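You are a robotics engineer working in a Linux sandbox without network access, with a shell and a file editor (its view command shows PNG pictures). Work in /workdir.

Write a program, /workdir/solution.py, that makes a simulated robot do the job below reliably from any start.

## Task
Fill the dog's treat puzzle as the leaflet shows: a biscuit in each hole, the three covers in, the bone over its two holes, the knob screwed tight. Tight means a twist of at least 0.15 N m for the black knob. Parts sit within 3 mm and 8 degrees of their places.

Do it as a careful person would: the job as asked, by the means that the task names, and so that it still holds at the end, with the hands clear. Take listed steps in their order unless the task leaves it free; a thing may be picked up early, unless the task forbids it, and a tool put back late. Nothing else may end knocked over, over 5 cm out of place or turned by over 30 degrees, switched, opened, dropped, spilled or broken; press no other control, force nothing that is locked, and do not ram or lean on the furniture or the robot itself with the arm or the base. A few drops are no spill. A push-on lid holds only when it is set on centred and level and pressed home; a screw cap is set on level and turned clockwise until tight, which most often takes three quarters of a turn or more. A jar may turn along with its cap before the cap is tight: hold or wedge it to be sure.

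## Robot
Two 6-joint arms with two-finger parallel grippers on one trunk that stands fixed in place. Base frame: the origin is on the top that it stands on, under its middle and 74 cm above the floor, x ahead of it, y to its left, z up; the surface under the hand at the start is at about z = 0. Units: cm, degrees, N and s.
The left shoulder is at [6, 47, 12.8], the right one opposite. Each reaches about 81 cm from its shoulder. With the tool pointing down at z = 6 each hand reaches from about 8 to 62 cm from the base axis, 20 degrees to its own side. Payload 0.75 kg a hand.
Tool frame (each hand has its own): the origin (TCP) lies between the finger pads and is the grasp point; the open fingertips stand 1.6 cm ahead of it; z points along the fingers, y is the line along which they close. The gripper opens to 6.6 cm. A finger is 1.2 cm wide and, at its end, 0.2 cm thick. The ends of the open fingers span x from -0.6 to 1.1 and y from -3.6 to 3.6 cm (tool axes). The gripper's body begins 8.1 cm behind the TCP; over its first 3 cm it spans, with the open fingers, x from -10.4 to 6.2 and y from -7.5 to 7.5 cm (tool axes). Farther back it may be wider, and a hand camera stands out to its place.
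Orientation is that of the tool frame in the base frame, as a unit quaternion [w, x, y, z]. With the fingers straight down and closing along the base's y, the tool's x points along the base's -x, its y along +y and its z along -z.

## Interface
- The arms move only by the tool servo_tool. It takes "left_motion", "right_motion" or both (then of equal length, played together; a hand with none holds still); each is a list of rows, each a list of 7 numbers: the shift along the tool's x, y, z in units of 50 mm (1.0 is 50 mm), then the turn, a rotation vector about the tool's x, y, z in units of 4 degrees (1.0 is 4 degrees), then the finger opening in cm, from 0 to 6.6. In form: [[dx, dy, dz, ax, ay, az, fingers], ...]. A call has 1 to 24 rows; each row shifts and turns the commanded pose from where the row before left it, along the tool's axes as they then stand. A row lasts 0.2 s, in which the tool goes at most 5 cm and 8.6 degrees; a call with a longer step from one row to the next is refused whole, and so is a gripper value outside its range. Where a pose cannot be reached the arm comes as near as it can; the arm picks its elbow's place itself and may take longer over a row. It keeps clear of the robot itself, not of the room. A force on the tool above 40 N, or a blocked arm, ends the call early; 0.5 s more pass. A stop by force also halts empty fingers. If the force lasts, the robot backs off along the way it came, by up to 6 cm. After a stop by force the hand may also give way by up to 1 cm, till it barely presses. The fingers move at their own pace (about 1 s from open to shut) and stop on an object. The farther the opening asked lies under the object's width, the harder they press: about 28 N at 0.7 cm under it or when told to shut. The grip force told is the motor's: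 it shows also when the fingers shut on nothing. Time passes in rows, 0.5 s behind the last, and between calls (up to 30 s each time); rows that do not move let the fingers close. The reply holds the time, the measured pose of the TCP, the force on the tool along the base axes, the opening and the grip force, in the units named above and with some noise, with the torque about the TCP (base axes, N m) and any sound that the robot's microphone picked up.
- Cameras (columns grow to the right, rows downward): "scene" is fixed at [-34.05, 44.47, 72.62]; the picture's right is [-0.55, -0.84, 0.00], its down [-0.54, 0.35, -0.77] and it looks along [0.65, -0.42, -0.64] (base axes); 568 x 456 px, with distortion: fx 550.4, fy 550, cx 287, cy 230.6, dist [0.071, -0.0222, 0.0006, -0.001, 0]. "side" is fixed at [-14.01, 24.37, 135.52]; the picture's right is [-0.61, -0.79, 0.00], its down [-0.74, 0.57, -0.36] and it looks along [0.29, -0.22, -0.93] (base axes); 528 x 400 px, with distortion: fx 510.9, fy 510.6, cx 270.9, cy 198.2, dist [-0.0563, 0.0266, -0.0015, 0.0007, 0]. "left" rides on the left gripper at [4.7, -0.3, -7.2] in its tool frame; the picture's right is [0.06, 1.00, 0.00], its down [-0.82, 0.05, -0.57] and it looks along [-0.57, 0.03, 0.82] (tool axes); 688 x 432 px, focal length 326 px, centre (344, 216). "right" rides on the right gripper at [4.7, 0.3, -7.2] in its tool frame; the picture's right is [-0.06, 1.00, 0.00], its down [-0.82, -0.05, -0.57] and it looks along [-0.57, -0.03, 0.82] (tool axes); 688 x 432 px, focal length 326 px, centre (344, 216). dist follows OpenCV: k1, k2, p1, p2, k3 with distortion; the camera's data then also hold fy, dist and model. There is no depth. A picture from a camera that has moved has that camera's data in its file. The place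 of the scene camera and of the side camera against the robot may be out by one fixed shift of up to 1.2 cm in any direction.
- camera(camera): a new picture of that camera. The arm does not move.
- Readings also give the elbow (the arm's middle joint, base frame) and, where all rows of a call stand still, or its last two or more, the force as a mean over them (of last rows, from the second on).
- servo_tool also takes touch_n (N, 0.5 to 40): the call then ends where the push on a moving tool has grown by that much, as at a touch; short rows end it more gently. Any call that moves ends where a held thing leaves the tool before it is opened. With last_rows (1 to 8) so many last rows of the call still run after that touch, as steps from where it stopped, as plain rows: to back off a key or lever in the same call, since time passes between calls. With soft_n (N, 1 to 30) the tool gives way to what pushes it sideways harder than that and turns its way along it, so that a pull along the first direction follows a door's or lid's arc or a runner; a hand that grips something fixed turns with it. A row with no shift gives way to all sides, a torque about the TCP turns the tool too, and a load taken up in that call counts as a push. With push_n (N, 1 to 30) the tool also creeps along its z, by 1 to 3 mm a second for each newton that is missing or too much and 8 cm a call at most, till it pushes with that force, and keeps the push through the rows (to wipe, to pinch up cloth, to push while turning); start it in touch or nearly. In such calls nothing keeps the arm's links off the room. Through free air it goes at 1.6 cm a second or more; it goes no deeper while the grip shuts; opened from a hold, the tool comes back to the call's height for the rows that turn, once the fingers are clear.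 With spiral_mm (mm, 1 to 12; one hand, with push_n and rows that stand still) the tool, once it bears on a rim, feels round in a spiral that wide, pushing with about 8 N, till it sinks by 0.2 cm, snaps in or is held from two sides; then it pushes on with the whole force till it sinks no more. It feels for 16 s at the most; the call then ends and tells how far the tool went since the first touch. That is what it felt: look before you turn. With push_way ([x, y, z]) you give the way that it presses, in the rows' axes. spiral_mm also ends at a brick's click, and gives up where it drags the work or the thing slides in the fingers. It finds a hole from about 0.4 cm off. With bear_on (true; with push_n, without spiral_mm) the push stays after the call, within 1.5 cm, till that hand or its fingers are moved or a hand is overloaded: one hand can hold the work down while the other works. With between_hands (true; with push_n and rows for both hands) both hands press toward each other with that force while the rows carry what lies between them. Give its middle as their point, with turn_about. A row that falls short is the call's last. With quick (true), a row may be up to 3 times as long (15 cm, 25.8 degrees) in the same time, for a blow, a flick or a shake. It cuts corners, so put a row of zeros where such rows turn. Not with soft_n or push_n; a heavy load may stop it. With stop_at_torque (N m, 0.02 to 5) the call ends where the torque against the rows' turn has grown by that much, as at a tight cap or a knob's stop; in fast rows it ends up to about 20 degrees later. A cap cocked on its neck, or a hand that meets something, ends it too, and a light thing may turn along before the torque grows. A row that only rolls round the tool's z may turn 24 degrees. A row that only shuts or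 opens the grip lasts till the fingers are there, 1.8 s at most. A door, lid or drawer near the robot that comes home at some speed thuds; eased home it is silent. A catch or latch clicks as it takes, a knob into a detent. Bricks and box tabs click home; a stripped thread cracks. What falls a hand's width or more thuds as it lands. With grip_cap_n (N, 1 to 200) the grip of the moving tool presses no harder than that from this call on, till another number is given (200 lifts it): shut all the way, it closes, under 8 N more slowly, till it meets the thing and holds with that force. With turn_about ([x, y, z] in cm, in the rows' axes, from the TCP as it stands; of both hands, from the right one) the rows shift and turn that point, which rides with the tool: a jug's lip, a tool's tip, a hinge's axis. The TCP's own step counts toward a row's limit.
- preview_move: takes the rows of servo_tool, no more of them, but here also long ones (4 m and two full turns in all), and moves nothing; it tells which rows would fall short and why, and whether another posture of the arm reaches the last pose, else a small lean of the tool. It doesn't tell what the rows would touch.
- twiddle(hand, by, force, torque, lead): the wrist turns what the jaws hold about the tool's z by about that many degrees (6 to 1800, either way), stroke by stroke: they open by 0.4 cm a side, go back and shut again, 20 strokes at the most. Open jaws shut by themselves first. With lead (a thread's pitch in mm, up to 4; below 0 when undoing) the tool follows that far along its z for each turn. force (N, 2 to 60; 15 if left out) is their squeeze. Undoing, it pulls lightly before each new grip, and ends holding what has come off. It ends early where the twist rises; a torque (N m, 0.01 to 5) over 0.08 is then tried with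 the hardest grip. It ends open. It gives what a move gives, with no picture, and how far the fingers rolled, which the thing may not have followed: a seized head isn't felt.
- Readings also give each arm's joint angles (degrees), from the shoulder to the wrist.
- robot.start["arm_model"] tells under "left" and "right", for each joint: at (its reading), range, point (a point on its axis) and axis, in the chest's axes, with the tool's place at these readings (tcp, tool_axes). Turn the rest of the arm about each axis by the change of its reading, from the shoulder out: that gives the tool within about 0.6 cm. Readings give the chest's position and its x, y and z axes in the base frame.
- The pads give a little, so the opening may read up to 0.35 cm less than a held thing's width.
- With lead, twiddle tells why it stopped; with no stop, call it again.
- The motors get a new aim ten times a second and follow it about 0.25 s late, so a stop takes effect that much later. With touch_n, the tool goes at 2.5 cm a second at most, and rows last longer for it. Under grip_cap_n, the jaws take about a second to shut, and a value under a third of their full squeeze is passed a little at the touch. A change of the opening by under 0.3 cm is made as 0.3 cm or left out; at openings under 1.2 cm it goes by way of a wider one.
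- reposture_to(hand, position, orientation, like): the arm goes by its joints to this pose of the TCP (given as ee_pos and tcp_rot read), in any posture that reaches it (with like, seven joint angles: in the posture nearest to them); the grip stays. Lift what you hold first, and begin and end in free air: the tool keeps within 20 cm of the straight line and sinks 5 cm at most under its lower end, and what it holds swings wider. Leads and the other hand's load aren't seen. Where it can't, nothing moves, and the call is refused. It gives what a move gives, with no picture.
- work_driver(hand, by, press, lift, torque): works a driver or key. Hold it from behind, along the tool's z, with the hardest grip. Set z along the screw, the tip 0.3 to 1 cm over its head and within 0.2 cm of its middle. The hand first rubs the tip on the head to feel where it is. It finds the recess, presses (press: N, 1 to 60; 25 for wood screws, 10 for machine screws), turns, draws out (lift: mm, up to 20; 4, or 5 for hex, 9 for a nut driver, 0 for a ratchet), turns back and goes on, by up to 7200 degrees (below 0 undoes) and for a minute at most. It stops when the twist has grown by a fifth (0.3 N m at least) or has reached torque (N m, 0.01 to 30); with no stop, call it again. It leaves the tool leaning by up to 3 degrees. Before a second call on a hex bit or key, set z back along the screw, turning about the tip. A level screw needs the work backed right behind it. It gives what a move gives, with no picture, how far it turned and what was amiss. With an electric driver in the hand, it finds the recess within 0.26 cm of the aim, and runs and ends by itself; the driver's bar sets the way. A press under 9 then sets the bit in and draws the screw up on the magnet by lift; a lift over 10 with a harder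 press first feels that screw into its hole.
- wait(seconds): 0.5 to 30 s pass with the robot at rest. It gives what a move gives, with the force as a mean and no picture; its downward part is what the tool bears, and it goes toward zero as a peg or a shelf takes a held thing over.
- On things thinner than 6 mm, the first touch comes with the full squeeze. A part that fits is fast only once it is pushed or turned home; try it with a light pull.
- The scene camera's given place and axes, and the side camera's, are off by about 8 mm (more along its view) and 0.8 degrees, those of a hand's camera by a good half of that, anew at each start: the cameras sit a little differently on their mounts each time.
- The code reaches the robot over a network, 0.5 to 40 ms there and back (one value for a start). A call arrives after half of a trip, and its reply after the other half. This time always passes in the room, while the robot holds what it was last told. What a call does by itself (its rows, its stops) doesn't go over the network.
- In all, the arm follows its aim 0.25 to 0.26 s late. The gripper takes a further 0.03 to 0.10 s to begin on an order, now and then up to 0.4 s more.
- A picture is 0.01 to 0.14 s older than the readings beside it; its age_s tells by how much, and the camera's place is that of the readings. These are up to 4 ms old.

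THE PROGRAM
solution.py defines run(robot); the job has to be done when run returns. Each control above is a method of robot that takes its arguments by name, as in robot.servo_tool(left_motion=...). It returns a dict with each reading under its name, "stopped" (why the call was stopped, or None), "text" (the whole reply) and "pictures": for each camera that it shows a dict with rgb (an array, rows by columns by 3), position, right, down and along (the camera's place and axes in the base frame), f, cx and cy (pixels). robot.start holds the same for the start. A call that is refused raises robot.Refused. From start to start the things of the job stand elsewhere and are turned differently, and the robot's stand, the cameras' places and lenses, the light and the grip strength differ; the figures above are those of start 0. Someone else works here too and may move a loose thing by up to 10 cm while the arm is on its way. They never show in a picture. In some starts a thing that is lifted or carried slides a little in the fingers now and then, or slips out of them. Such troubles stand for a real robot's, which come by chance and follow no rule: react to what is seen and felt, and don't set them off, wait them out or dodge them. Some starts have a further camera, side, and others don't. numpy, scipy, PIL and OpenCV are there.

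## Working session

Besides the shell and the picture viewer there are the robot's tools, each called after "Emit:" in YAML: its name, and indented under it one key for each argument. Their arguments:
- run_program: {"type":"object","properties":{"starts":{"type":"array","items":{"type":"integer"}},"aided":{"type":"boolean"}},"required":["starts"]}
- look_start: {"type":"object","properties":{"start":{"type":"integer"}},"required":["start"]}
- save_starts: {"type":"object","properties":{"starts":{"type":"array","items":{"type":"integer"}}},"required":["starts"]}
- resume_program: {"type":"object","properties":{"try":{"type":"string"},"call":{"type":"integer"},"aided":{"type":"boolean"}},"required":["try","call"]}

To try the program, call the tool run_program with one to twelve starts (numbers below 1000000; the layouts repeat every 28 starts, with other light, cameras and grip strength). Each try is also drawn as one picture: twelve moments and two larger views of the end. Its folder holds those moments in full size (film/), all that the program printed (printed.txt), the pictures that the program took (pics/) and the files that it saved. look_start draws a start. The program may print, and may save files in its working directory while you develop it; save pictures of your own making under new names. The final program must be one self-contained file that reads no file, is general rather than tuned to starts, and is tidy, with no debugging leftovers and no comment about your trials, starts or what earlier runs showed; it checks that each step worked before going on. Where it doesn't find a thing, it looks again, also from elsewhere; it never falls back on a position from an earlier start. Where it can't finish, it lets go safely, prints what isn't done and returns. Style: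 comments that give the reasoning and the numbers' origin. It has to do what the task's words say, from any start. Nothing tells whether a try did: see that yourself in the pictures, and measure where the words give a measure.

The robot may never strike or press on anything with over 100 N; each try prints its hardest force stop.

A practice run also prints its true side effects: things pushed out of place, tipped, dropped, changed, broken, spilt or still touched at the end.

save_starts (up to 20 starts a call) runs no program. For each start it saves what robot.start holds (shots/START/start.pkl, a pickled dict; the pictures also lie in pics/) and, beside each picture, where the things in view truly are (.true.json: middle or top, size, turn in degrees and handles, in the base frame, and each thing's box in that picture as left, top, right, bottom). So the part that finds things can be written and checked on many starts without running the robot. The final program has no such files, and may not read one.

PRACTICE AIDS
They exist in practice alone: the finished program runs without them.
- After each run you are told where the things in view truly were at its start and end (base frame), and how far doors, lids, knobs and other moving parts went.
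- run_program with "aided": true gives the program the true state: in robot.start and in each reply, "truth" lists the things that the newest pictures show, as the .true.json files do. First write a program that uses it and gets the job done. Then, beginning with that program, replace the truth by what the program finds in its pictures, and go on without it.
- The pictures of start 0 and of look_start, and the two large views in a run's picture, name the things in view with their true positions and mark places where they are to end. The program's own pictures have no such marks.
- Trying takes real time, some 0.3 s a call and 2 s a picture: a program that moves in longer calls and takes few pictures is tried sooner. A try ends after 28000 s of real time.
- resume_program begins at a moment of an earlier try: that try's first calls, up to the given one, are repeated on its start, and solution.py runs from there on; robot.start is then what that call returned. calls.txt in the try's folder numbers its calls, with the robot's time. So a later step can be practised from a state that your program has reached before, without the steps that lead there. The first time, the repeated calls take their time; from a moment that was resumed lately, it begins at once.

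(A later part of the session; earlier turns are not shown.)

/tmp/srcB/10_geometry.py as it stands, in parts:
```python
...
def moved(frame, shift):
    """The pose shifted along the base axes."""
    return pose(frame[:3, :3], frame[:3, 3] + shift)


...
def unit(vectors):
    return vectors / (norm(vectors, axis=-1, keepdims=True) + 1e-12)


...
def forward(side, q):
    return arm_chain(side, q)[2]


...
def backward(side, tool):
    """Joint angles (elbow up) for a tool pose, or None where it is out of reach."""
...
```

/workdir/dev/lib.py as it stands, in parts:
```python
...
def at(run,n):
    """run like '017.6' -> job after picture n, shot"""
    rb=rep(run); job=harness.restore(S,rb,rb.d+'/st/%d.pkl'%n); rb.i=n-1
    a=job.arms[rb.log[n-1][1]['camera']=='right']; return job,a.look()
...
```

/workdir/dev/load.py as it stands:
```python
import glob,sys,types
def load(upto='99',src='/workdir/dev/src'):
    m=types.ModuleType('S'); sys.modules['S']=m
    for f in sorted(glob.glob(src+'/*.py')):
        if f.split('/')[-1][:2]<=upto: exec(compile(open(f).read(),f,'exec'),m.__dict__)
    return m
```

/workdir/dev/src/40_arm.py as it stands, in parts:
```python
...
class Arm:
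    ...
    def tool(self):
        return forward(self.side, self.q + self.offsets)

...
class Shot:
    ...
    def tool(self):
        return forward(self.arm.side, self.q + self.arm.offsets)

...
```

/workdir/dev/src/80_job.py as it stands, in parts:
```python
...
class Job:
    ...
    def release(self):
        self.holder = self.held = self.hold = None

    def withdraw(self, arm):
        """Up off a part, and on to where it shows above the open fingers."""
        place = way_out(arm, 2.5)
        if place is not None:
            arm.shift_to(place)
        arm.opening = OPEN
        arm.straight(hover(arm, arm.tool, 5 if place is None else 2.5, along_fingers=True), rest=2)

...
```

Emit:
run_program:
  starts: [409]
  aided: true

```text
start 409: the program ran to its end; ended at 816 s after 491 calls; force stops 0; side effects: none; picture: runs/044_start409/film.png
truly, at the start (base frame, cm): treat puzzle board middle [28.3, 5.4, 3.2], turned 1.0 degrees; round dog biscuit middle [51.5, 34.0, 0.8], turned -86.0 degrees; round dog biscuit middle [9.0, 24.0, 0.8], turned -180.0 degrees; round dog biscuit middle [44.0, 31.0, 0.8], turned 50.0 degrees; round dog biscuit middle [20.3, 28.4, 0.8], turned 98.0 degrees; round dog biscuit middle [39.4, 39.5, 0.8], turned 165.0 degrees; round cover middle [35.7, -19.3, 1.7], turned -77.0 degrees; square cover middle [33.2, -38.4, 1.7], turned -54.0 degrees; triangle cover middle [17.8, -18.8, 1.7], turned 114.0 degrees; wooden bone middle [35.9, 27.6, 0.8], turned -100.0 degrees; black knob middle [49.9, -30.7, 1.1], turned 32.0 degrees; leaflet middle [58.6, 2.8, 13.3], turned -99.0 degrees
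truly, at the end (base frame, cm): treat puzzle board middle [28.3, 5.4, 3.2], turned 1.0 degrees; round dog biscuit middle [28.3, 1.2, 1.8], turned -154.0 degrees; round dog biscuit middle [23.3, 10.3, 1.8], turned -168.0 degrees; round dog biscuit middle [37.5, 0.8, 1.8], turned 21.0 degrees; round dog biscuit middle [32.9, 10.5, 1.8], turned 97.0 degrees; round dog biscuit middle [19.2, 1.0, 1.8], turned 95.0 degrees; round cover middle [19.1, 1.0, 4.4], turned -46.0 degrees; square cover middle [28.3, 1.1, 4.4], turned 1.0 degrees; triangle cover middle [37.2, 0.5, 4.4], turned 122.0 degrees; wooden bone middle [28.1, 10.4, 4.3], turned 2.0 degrees; black knob middle [28.1, 10.4, 6.1], turned 63.0 degrees
```

```bash
cd /workdir; grep -n "FALLBACK\|SETBACK" runs/044_start409/out.txt | cut -c1-200; grep -n "plan_fetch\|plan_fetch knob" runs/044_start409/out.txt | cut -c1-190; awk '/put_in . knob/{p=1} p{print} /tighten/{if(p)exit}' runs/044_start409/out.txt | cut -c1-170
```

```text
61:#40   plan_fetch biscuit under the round cover -> (biscuit[39.54 39.21 -0.04|0.0 0.0] move(2.0 left tilt 0 turn 290)[19.26 0.87 1.05|1.2 0.0] True) cpu 0.7
86:#63   plan_fetch biscuit under the square cover -> (biscuit[51.49 33.91 -0.07|0.0 0.0] move(2.1 left tilt 0 turn 290)[28.53 0.94 1.02|1.2 0.1] True) cpu 0.6
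111:#87   plan_fetch biscuit under the triangle cover -> (biscuit[44.18 30.92 -0.08|0.0 0.0] move(2.8 left tilt 8 turn 330)[37.76 0.54 1.12|1.0 0.1] True) cpu 0.5
136:#110   plan_fetch first biscuit under the bone -> (biscuit[9.19 24.02 -0.11|0.0 0.0] move(2.3 left tilt 0 turn 10)[23.60 10.18 1.06|1.2 0.1] True) cpu 0.4
161:#130   plan_fetch second biscuit under the bone -> (biscuit[20.36 28.09 -0.15|-0.0 0.0] move(2.4 left tilt 0 turn 0)[33.03 10.35 1.04|1.3 0.1] True) cpu 0.2
186:#150   plan_fetch round cover -> (round cover[35.89 -19.44 0.06|0.0 0.0] move(0.0 right tilt 0 turn 30)[19.24 0.88 2.73|1.2 0.0] True) cpu 0.0
245:#271   plan_fetch square cover -> (square cover[32.97 -38.50 -0.01|36.2 0.0] move(0.0 right tilt 0 turn 90)[28.17 0.95 2.65|1.1 0.1] True) cpu 0.0
266:#295   plan_fetch triangle cover -> (triangle cover[18.24 -18.98 -0.07|-3.9 0.0] move(0.5 right tilt 8 turn 0)[37.67 0.63 2.74|1.1 0.1] True) cpu 0.1
287:#322   plan_fetch bone -> (bone[35.63 27.43 -0.25|79.7 0.0] move(2.9 left tilt 0 turn 180)[28.26 10.18 3.61|1.3 0.2] True) cpu 0.0
310:#363   plan_fetch knob -> (knob[49.73 -30.75 0.01|-0.0 0.0] move(4.5 right tilt 16 turn 50)[28.18 10.26 5.13|1.3 0.3] True) cpu 0.1
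#375 t567 put_in R knob _
#375 t567  line_up R knob _
#378     measure_hold _ -> True hold [ 0.52 -0.01  2.67] axis [-14.61  -0.03 -55.41] at [28.26 10.21 8.46|51.4 0.7] [([28.1, 10.3, 9.5], 84.0, 1)]
#378     track_board _ -> True [28.42 5.32 3.51|1.0 0.2]
#382     settle [28.31 10.32  7.11] 0.10 0.20 [ 0.52 -0.01  2.67] -> True 3 calls miss [-0.06  0.04  0.03]
#383     measure_hold _ -> True hold [ 0.52 -0.01  2.67] axis [-14.67  -0.04 -55.39] at [28.37 10.28 7.08|50.3 0.4] [([28.2, 10.4, 8.1], 83.0, 1)]
#383     track_board _ -> True [28.44 5.30 3.52|1.0 0.2]
#385     settle [28.34 10.3   6.61] 0.06 0.12 [ 0.52 -0.01  2.67] -> True 2 calls miss [-0.03 -0.05 -0.  ]
#388     lower R [ 0.52 -0.01  2.67] [28.34 10.3   5.79] -> True 3 calls miss [ 0.    0.05 -0.12] F [ 4.5 14.5  2.4]
#390     measure_hold _ -> True hold [ 0.52 -0.01  2.69] axis [-14.8   -0.21 -55.35] at [28.33 10.26 5.90|50.0 0.4] [([28.2, 10.4, 6.9], 83.0, 0)]
#390     track_board _ -> True [28.33 5.30 3.49|0.4 0.3]
#390    insert R knob _ -> True 
#392    fingers 4.20 -> None gap 4.16
#395     track_board _ -> True [28.39 5.28 3.57|1.3 0.0]
#395     seat_miss _ knob -> fit[-0.01 -0.00 0.00|-0.0 0.7] s1.00 n76 
#395    check_seat _ knob -> True 
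#395 t590 tighten 
```

```bash
cd /workdir/dev; sed -n 187,245p ../runs/044_start409/out.txt | grep -v "measure_hold\|track_board" | cut -c1-165 | head -40; cat > d5.py <<'E'
import lib,numpy as np
S=lib.S
for lead in (0,.3,.6):
  for bend in (36,28,24,20,17):
    job,sh=lib.at('044.409',390); a=job.arms[1]; job.release()
    d=a.q[2]-bend; a.q=a.q+np.array([0,d/2,-d,0,d/2,0]); out=S.unit((a.tool[:3,3]-S.SHOULDER['right'])*(1,1,0))
    a.aim=S.moved(S.forward('right',a.q+a.middle),lead*out); used=[]
    def must(aims,rest=0,**k):
        if aims: a.aim=aims[-1]; q=S.backward('right',a.aim); a.q=np.clip(a.q,q-a.middle-a.PLAY,q-a.middle+a.PLAY)
        return True
    a._must=must; F=a.follow
    def follow(t,rest=0,**k): used.append(rest); return F(t,rest,**k)
    a.follow=follow; p=a.tool[:3,3].copy(); a.opening=4.2
    try: job.withdraw(a); r='ok'
    except S.Setback as e: r=str(e)
    print('lead',lead,'elbow',bend,r,'fallback' if 0 in used else '',np.round(a.tool[:3,3]-p,1))
E
OMP_NUM_THREADS=1 python d5.py
```

```text
#150 t212 take R round cover[35.89 -19.44 0.06|0.0 0.0] [0.23 0.19 3.49|0.0 180.0]
#153    sight R round cover[35.89 -19.44 0.06|0.0 0.0] 2.00 -> None 
#155    sight R round cover[35.71 -19.43 0.18|0.0 0.0] 0.80 -> None 
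#156    settle [ 35.72 -19.42   2.73] 0.15 0.30 [0.3  0.   1.39] -> True 1 calls miss [-0.05 -0.03 -0.09]
#160    settle [ 35.72 -19.42   2.23] 0.08 0.10 [0.3  0.   1.39] -> True 4 calls miss [-0.03  0.03  0.02]
#161    fingers 0 200 -> None gap 1.91
#163 t228 put_in R round cover _
#163 t228  line_up R round cover _
#167     settle [19.3   0.87  4.21] 0.10 0.20 [ 0.21 -0.02  3.52] -> True 1 calls miss [-0.09 -0.    0.06]
#169     settle [19.32  0.87  3.7 ] 0.06 0.12 [ 0.23 -0.02  3.5 ] -> True 1 calls miss [-0.05 -0.02 -0.08]
#172     lower R [ 0.23 -0.02  3.5 ] [19.32  0.86  2.65] -> True 3 calls miss [ 0.03 -0.   -0.13] F [0.8 1.  5.6]
#172    insert R round cover _ -> True 
#173    fingers 3.10 -> None gap 3.14
#176     seat_miss _ round cover -> fit[-0.02 0.03 0.20|-0.0 1.8] s0.83 n90 
#176    check_seat _ round cover -> True 
#176 t241 search square cover [28.38  5.24  3.5 ]
#185    new triangle cover [18.17 -18.77 0.04|-6.4 0.0]
#271    new square cover [32.97 -38.50 -0.01|36.2 0.0]
#271   plan_fetch square cover -> (square cover[32.97 -38.50 -0.01|36.2 0.0] move(0.0 right tilt 0 turn 90)[28.17 0.95 2.65|1.1 0.1] True) cpu 0.0
lead 0 elbow 36 ok  [-0.3 -0.6  5. ]
lead 0 elbow 28 ok  [-0.6 -1.5  5. ]
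lead 0 elbow 24 ok  [-0.7 -1.8  4.5]
lead 0 elbow 20 ok  [-0.7 -1.9  5. ]
lead 0 elbow 17 ok fallback [-0.8 -2.1  5. ]
lead 0.3 elbow 36 ok  [-0.3 -0.6  5. ]
lead 0.3 elbow 28 ok  [-0.6 -1.5  5. ]
lead 0.3 elbow 24 ok  [-0.7 -1.8  4.5]
lead 0.3 elbow 20 ok fallback [-0.8 -1.9  5. ]
lead 0.3 elbow 17 ok fallback [-0.8 -2.1  5. ]
lead 0.6 elbow 36 ok  [-0.3 -0.6  5. ]
lead 0.6 elbow 28 ok  [-0.6 -1.5  5. ]
lead 0.6 elbow 24 ok fallback [-0.7 -1.7  5.2]
lead 0.6 elbow 20 ok fallback [-0.8 -1.9  5. ]
lead 0.6 elbow 17 ok fallback [-0.8 -2.1  5. ]
```

```bash
cd /workdir; ls; wc -l dev/src/*.py; head -5 solution.py
```

```text
dev
pics
runs
shots
solution.py
start0
view
    12 dev/src/00_header.py
   168 dev/src/10_geometry.py
   154 dev/src/20_shapes.py
   147 dev/src/25_things.py
   228 dev/src/30_vision.py
   201 dev/src/40_arm.py
    94 dev/src/50_calibration.py
   323 dev/src/60_scene.py
   299 dev/src/70_plan.py
   633 dev/src/80_job.py
  2259 total
import sys
sys.path.insert(0,'/workdir/dev')
import harness
def run(robot): harness.main(robot)
```

```bash
cd /workdir; cat dev/src/70_plan.py
```

```text
# ---------------------------------------------------------------------------
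# Choosing grips and ways.
# ---------------------------------------------------------------------------

CARRY_HEIGHT = 8.0  # of fingertips and load: above the board with its covers, stud and knob
SIDE_ROOM = 0.8  # between each open finger and the part
ELBOW_CORNERS = np.array([[-2, 4.5, 32], [-2, -4.5, 32]])  # they stand out behind when the arm draws in
TILTS = (0, 8, 16, 24, 32)

# The robot keeps a hand at table height this far from the axis of its shoulder, as preview_move
# tells it to about 0.4 cm: rows by the hand's tilt, columns by its turn away from facing outwards.
KEEP_OFF = RegularGridInterpolator(((-32, -16, 0, 16, 32), (0, 30, 60, 90, 120, 155)),
                                   [[12.3, 13.6, 15.1, 17.8, 20.4, 24.8],
                                    [12.6, 14.4, 16.1, 16.0, 17.1, 21.8],
                                    [13.9, 15.9, 16.8, 16.0, 16.7, 15.5],
                                    [19.1, 17.8, 17.5, 16.0, 16.0, 13.9],
                                    [21.0, 19.9, 20.6, 17.8, 15.1, 13.0]])


def hand_points(gap, load=None):
    return np.vstack(both_fingers(FINGER_HULL, gap) + [GRIPPER_BODY] + ([] if load is None else [load]))


def hand_room(arm, tool, points, obstacles):
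    """Room round the hand and the arm at a pose; minus infinity where it is out of reach."""
    q = arm.joints_for(tool)
    if q is None:
        return -np.inf
    elbow, wrist, _ = arm_chain(arm.side, q + arm.offsets)
    forearm = np.linspace(wrist, elbow, 5)[1:-1, None] + at_height(circle(3.5, count=4), -3.0)
    housing = SHOULDER[arm.side] + ELBOW_CORNERS @ (rot_z(q[0]) @ rot_y(q[1])).T
    points = np.vstack([carry(tool, points), forearm.reshape(-1, 3), housing])
    return min(obstacles.room(points), points[:, 2].min())


def grip_pose(kind, yaw, tilt):
    """The hand in the part's frame. A tilted fingertip hangs lower, so it is raised by that."""
    hand = hand_pose((0, 0, 0), yaw, tilt)
    height = kind.tips + 0.4 + 0.4 * np.sin(np.radians(min(abs(tilt), TILTS[-1])))
    return moved(hand, height * UP - hand[:3, :3] @ PAD)


def way_out(arm, rise):
    """The place raised as straight as can be reached, keeping to the slot between the fingers."""
    tool = arm.tool
    ways = sorted((tool[:3, :3] @ rot_y(angle) @ -UP for angle in range(-60, 61, 2)), key=lambda way: -way[2])
    places = (tool[:3, 3] + rise * way / way[2] for way in ways if way[2] > 0.6)
    return next((place for place in places if arm.joints_for(pose(tool[:3, :3], place)) is not None), None)


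def hover(arm, tool, rise, along_fingers=False):
    """The pose raised, and drawn towards the shoulder as far as that takes to reach it."""
    raised = moved(tool, rise * (tool[:3, 2] / tool[2, 2] if along_fingers else UP))
    inward = unit((SHOULDER[arm.side] - tool[:3, 3]) * (1, 1, 0))
    options = (moved(raised, distance * inward) for distance in np.arange(0, 12, 0.5))
    return next((option for option in options if arm.joints_for(option) is not None), raised)


def way_up(arm, tool):
    """The shift for a rise of 1 cm: along the fingers where they point in under the shoulder's bulge."""
    back, away = tool[:3, 2] / tool[2, 2], (tool[:3, 3] - SHOULDER[arm.side]) * (1, 1, 0)
    return back if norm(away) < 16 and back @ away > 0 else UP


def room_at_shoulder(arm, tool):
    """By how much a low hand is farther out than it has to be. The robot goes by its readings."""
    if norm(tool[:2, 3] - SHOULDER[arm.side][:2]) > 27:
        return np.inf
    _, distance, _, turn, pitch, _ = polar(arm.side, forward(arm.side, arm.joints_for(tool)))
    return distance - KEEP_OFF((np.clip(-pitch, -32, 32), min(abs(turn), 155)))


def strain(arm, tool, rise, points, obstacles, least_bend=34):
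    """How awkward it is to come down by rise to this pose: infinite if it cannot be done.
    The elbow's least bend keeps 0.8 cm of reach in hand for what later pictures show."""
    top = arm.joints_for(moved(tool, rise * UP))
    if top is None or top[2] < least_bend:
        return np.inf
    room = hand_room(arm, tool, points, obstacles)
    if room > 0:
        room = min(room, hand_room(arm, moved(tool, rise * UP), points, obstacles))
    if room <= 0:
        return np.inf
    failures = [step_between(failed, tool) for failed in arm.shunned]
    cost = sum(12 * np.exp(-(norm(step[:3]) / 5) ** 2 - (norm(step[3:]) / 20) ** 2) for step in failures)
    cost += 15 * max(0, 0.4 - room_at_shoulder(arm, tool))
    return cost + (max(0, 50 - top[2]) / 10) ** 2 + (top[5] / 110) ** 2 + (top[3] / 40) ** 2 + 4 * max(0, 0.6 - room)


class Move:
    """One arm's way to take a part and set it down: its grip, the goal, and the part's turn there."""

    def __init__(self, cost=np.inf, arm=None, grip=None, goal=None, turn=0.0):
        self.cost, self.arm, self.grip, self.goal, self.turn = cost, arm, grip, goal, turn


def cheapest(moves):
    return min(moves, key=lambda move: move.cost, default=Move())


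def grip_yaws(kind):
    return (0, 180) if kind is BONE else range(0, 360, 10)  # the bone is gripped across its bar


def plan_move(scene, thing, source, goal, rise):
    """The easiest move. The part stays level, so the hand's tilt is the same at both ends."""
    kind, best = thing.kind, Move()
    points = hand_points(kind.width + 2 * SIDE_ROOM)
    for arm in scene.arms:
        if max(norm(end[:2, 3] - SHOULDER[arm.side][:2]) for end in (source, goal)) > 72:
            continue
        obstacles = scene.obstacles(arm, but=thing, with_other_arm=False)
        for tilt in sorted([*TILTS, *(-tilt for tilt in TILTS[1:])], key=abs):
            # A tilted hand sees less of the board and is less exact, which matters most on the stud.
            base = (tilt / (8 if kind is KNOB else 11)) ** 2 * (1 if tilt > 0 else 1.5)
            if base > best.cost:
                continue

            @functools.cache
            def setting(yaw):
                tool = goal @ grip_pose(kind, yaw, tilt)
                return strain(arm, moved(tool, rise[0] * UP), rise[1] - rise[0], points, obstacles)

            for yaw in grip_yaws(kind):
                grip = grip_pose(kind, yaw, tilt)
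                taking = base + strain(arm, source @ grip, 1.5, points, obstacles)
                if taking < best.cost:
                    turn = min(kind.likenesses(), key=lambda turn: setting((yaw + turn) % 360))
                    cost = taking + setting((yaw + turn) % 360)
                    if cost < best.cost:
                        best = Move(cost, arm, grip, goal, turn)
    return best


def plan_rescue(scene, thing):
    """A grip on an overturned part, from as near to its upper side as the table allows."""
    points, moves = hand_points(thing.kind.width + 2 * SIDE_ROOM), []
    for arm in scene.arms:
        obstacles = scene.obstacles(arm, near_margin=0.0, with_other_arm=False)
        for yaw, tilt in itertools.product(grip_yaws(thing.kind), range(-150, 151, 6)):
            grip = grip_pose(thing.kind, yaw, tilt)
            tool = thing.pose @ grip
            if abs(tool[2, 1]) < 0.3 and tool[2, 2] < -0.55:  # closing about level, fingers down
                moves.append(Move(abs(tilt) / 4 + strain(arm, tool, 1.5, points, obstacles), arm, grip))
    return cheapest(moves)


def plan_release(arm, kind, hold, spot, obstacles):
    """Sets a held part down at a spot, as near to upright as the hand can have it."""
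    points, best = hand_points(kind.width + 2 * SIDE_ROOM), Move()
    for lean, turn in itertools.product((0, 15, -15, 35, -35, 60, -60, 90, -90), kind.likenesses()):
        if abs(lean) / 3 < best.cost:
            goal = spot @ upright(0, 0, 0, turn)
            goal = pivoted(goal, rot_from_vector(lean * (goal @ inv(hold))[:3, 1]), goal[:3, 3])
            goal = moved(goal, -kind.lowest(goal) * UP)
            cost = abs(lean) / 3 + strain(arm, goal @ inv(hold), 1.5, points, obstacles)
            best = cheapest([best, Move(cost, arm, inv(hold), goal)])
    return best


def plan_seating(scene, thing, source, seat):
    # With a biscuit the fingertips go a little way into the recess, which has room for them.
    lowest = 0.2 - BISCUIT.tips - seat.local[2, 3] if seat.kind is BISCUIT else 0.0
    highest = max(seat.rim, 0) + 1.3 - seat.local[2, 3]
    return plan_move(scene, thing, source, scene.board @ seat.local, (lowest, highest))


def free_spots(scene, thing, seat):
    """Clear places on the table between a part and its seat, those best reached from both sides first."""
    kind, goal = thing.kind, scene.board @ seat.local
    obstacles = scene.obstacles(None, but=thing, near_margin=1.2, with_other_arm=False)
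    reach = np.max([norm(scene.spots[:, :2] - SHOULDER[nearest_side(end[:3, 3])][:2], axis=1)
                    for end in (thing.pose, goal)], 0)
    outline, taken = kind.shape.corners()[::2], []
    for number in np.argsort(np.maximum(reach, 45) + 0.05 * norm(scene.spots - goal[:3, 3], axis=1) + 5 * scene.unseen):
        place = scene.spots[number]
        inset = min((place[:2] - scene.area[0]).min(), (scene.area[1] - place[:2]).min())
        if reach[number] > 68 or inset < 2 + kind.radius or any(norm(place - old) < 4 for old in taken):
            continue
        spots = [upright(*place[:2], 0, yaw) for yaw in (range(0, 180, 30) if kind is BONE else [0])]
        spots = [spot for spot in spots if obstacles.room(carry(spot, outline)) > 0]
        taken += [place] * bool(spots)
        yield from spots


def plan_stopover(scene, thing, seat, way_to, dead_end=np.inf):
    """The best move to a spot on the table; its cost includes the move from there to the seat,
    or dead_end where there is none. way_to plans the move to a given spot."""
    best = Move()
    for number, spot in enumerate(itertools.islice(free_spots(scene, thing, seat), 80)):
        onward = min(plan_seating(scene, thing, spot, seat).cost, dead_end)
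        if onward < best.cost:
            move = way_to(spot)
            move.cost += onward
            best = cheapest([best, move])
        if best.cost < 4 + number / 3:  # the longer the search, the less choosy
            break
    return best


def plan_fetch(scene, seat):
    """The part to fetch, the move, and whether that ends in the seat rather than on the way to it."""
    things = sorted((thing for thing in scene.loose if thing.kind is seat.kind),
                    key=lambda thing: apart(thing.pose, scene.board @ seat.local))
    things = [thing for thing in things if scene.on_board(thing.pose[:3, 3])] or things  # they may be in the way
    options = [(thing, plan_seating(scene, thing, thing.pose, seat), True) for thing in things]
    for thing in things:
        # A second grip is worth it where the direct move is very awkward.
        if min(move.cost for _, move, _ in options) > (10 if thing is things[0] else 25):
            if lean_of(thing.pose) > 45:
                move = plan_rescue(scene, thing)
            else:
                way_to = functools.partial(plan_move, scene, thing, thing.pose, rise=(0, 1.5))
                move = plan_stopover(scene, thing, seat, way_to)
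            move.cost += 6
            options.append((thing, move, False))
    return min(options, key=lambda option: option[1].cost)


def knob_grip(yaw, tilt):
    """As grip_pose, but with the knob on the wrist's axis: an upright hand then only has to roll."""
    return grip_pose(KNOB, yaw, tilt) @ pose(place=(PAD[0] * max(0, 1 - tilt / 16), 0, 0))


def plan_stroke(arm, knob, obstacles):
    """The longest clockwise stroke about the knob: its length, the hand's first yaw and its tilt."""
    points, best = hand_points(KNOB.width + 2 * SIDE_ROOM), (0, 0, 0)
    for tilt in TILTS:
        first = None
        for yaw in heading(arm.side, knob[:3, 3]) + np.arange(160, -161, -8):
            tool = moved(knob_grip(yaw, tilt), knob[:3, 3])
            reached = arm.joints_for(moved(tool, 0.6 * UP), spare=1.6) is not None
            if not reached or hand_room(arm, tool, points, obstacles) < 0.1:
                first = None
                continue
            first = yaw if first is None else first
            if first - yaw > best[0] + 8:
                best = (first - yaw, first, tilt)
    return best


def polar(side, tool):
    """A pose as seen from the shoulder: bearing, distance, height, and yaw, tilt and roll."""
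    bearing = heading(side, tool[:3, 3])
    angles = Rotation.from_matrix(rot_z(-bearing) @ tool[:3, :3] @ rot_y(180)).as_euler("ZYX", degrees=True)
    return np.array([bearing, norm(tool[:2, 3] - SHOULDER[side][:2]), tool[2, 3], *angles])


def from_polar(side, values):
    bearing, distance, height, yaw, pitch, roll = values
    place = SHOULDER[side] * (1, 1, 0) + rot_z(bearing) @ (distance, 0, height)
    return pose(rot_z(bearing + yaw) @ rot_y(pitch) @ rot_x(roll) @ rot_y(180), place)


def plan_way(arm, goal, points, obstacles):
    """Legs of poses to the goal: up, round the shoulder and down, as low and direct as is clear."""
    ends = polar(arm.side, arm.tool), polar(arm.side, goal)
    rooms = [(end, np.nan_to_num(hand_room(arm, end, points, obstacles), neginf=-0.5)) for end in (arm.tool, goal)]

    def is_clear(tool):
        """Close to an end that is itself tight, the way may be as tight."""
        needed = min(room - 0.3 + 0.25 * max(0, norm(tool[:3, 3] - end[:3, 3]) - 3) for end, room in rooms)
        return hand_room(arm, tool, points, obstacles) > min(needed, 0)

    hanging = max(end[2, 3] - carry(end, points)[:, 2].min() for end in (arm.tool, goal))
    spans = ((0, 75), (0, 58), (30, 58), (0, 52), (36, 52), (42, 56), (0, 45), (36, 38), (0, 30))
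    detours = itertools.product((0, 4, 9, 16), spans, (1, 0))
    for lift, span, keep_tilt in sorted(detours, key=lambda way: way[0] - 0.2 * np.ptp(way[1]) - 3 * way[2]):
        vias = [np.array([end[0], np.clip(end[1], *span), max(end[2], CARRY_HEIGHT + hanging + lift), *end[3:]])
                for end in ends]
        if not keep_tilt:
            vias[0][3] = vias[1][3] = 0
        corners, legs = [ends[0], *vias, ends[1]], []
        for first, second in zip(corners, corners[1:]):
            change = abs(second - first) / (3.0 / np.radians(max(first[1], second[1])), 3.0, 3.0, 6.0, 6.0, 6.0)
            count = int(np.ceil(max(norm(change[:3]), norm(change[3:]) + abs(second - first)[0] / 8)))
            if change.max() > 0.02:
                legs.append([from_polar(arm.side, values) for values in np.linspace(first, second, count + 1)[1:]])
        if all(is_clear(tool) for leg in legs for tool in leg):
            return legs
    raise Setback(f"the {arm.side} arm has no clear way")


def viewpoint(arm, target, distance, obstacles, turn=0.0, tilt=0.0):
    """A clear pose from which the target shows above the fingers, or else between them."""
    points = hand_points(OPEN)
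    bearing = heading(arm.side, target)
    for back in range(0, 30, 3):
        for extra_turn, extra_tilt in ((0, 0), (0, 10), (-35, 0), (35, 0), (0, 20), (-70, 0), (70, 0)):
            hand = hand_pose((0, 0, 0), bearing + turn + extra_turn, tilt + extra_tilt)
            # 16 degrees off the fingers' line, as the camera has it, is the middle of the free rows.
            sight = arm.mount[:3, 3] + (distance + 7.2) * np.array([-np.tan(np.radians(16)), 0, 1])
            tool = moved(hand, target - hand[:3, :3] @ sight - back * rot_z(bearing)[:, 0])
            q = arm.joints_for(tool)
            # Neither stretched, nor folded or swung so far that the elbow stands out behind.
            at_ease = q is not None and q[2] > 35 and q[1] > -45 and abs(q[0]) < 120
            if at_ease and hand_room(arm, tool, points, obstacles) > 1.0:
                return tool
    return None
```

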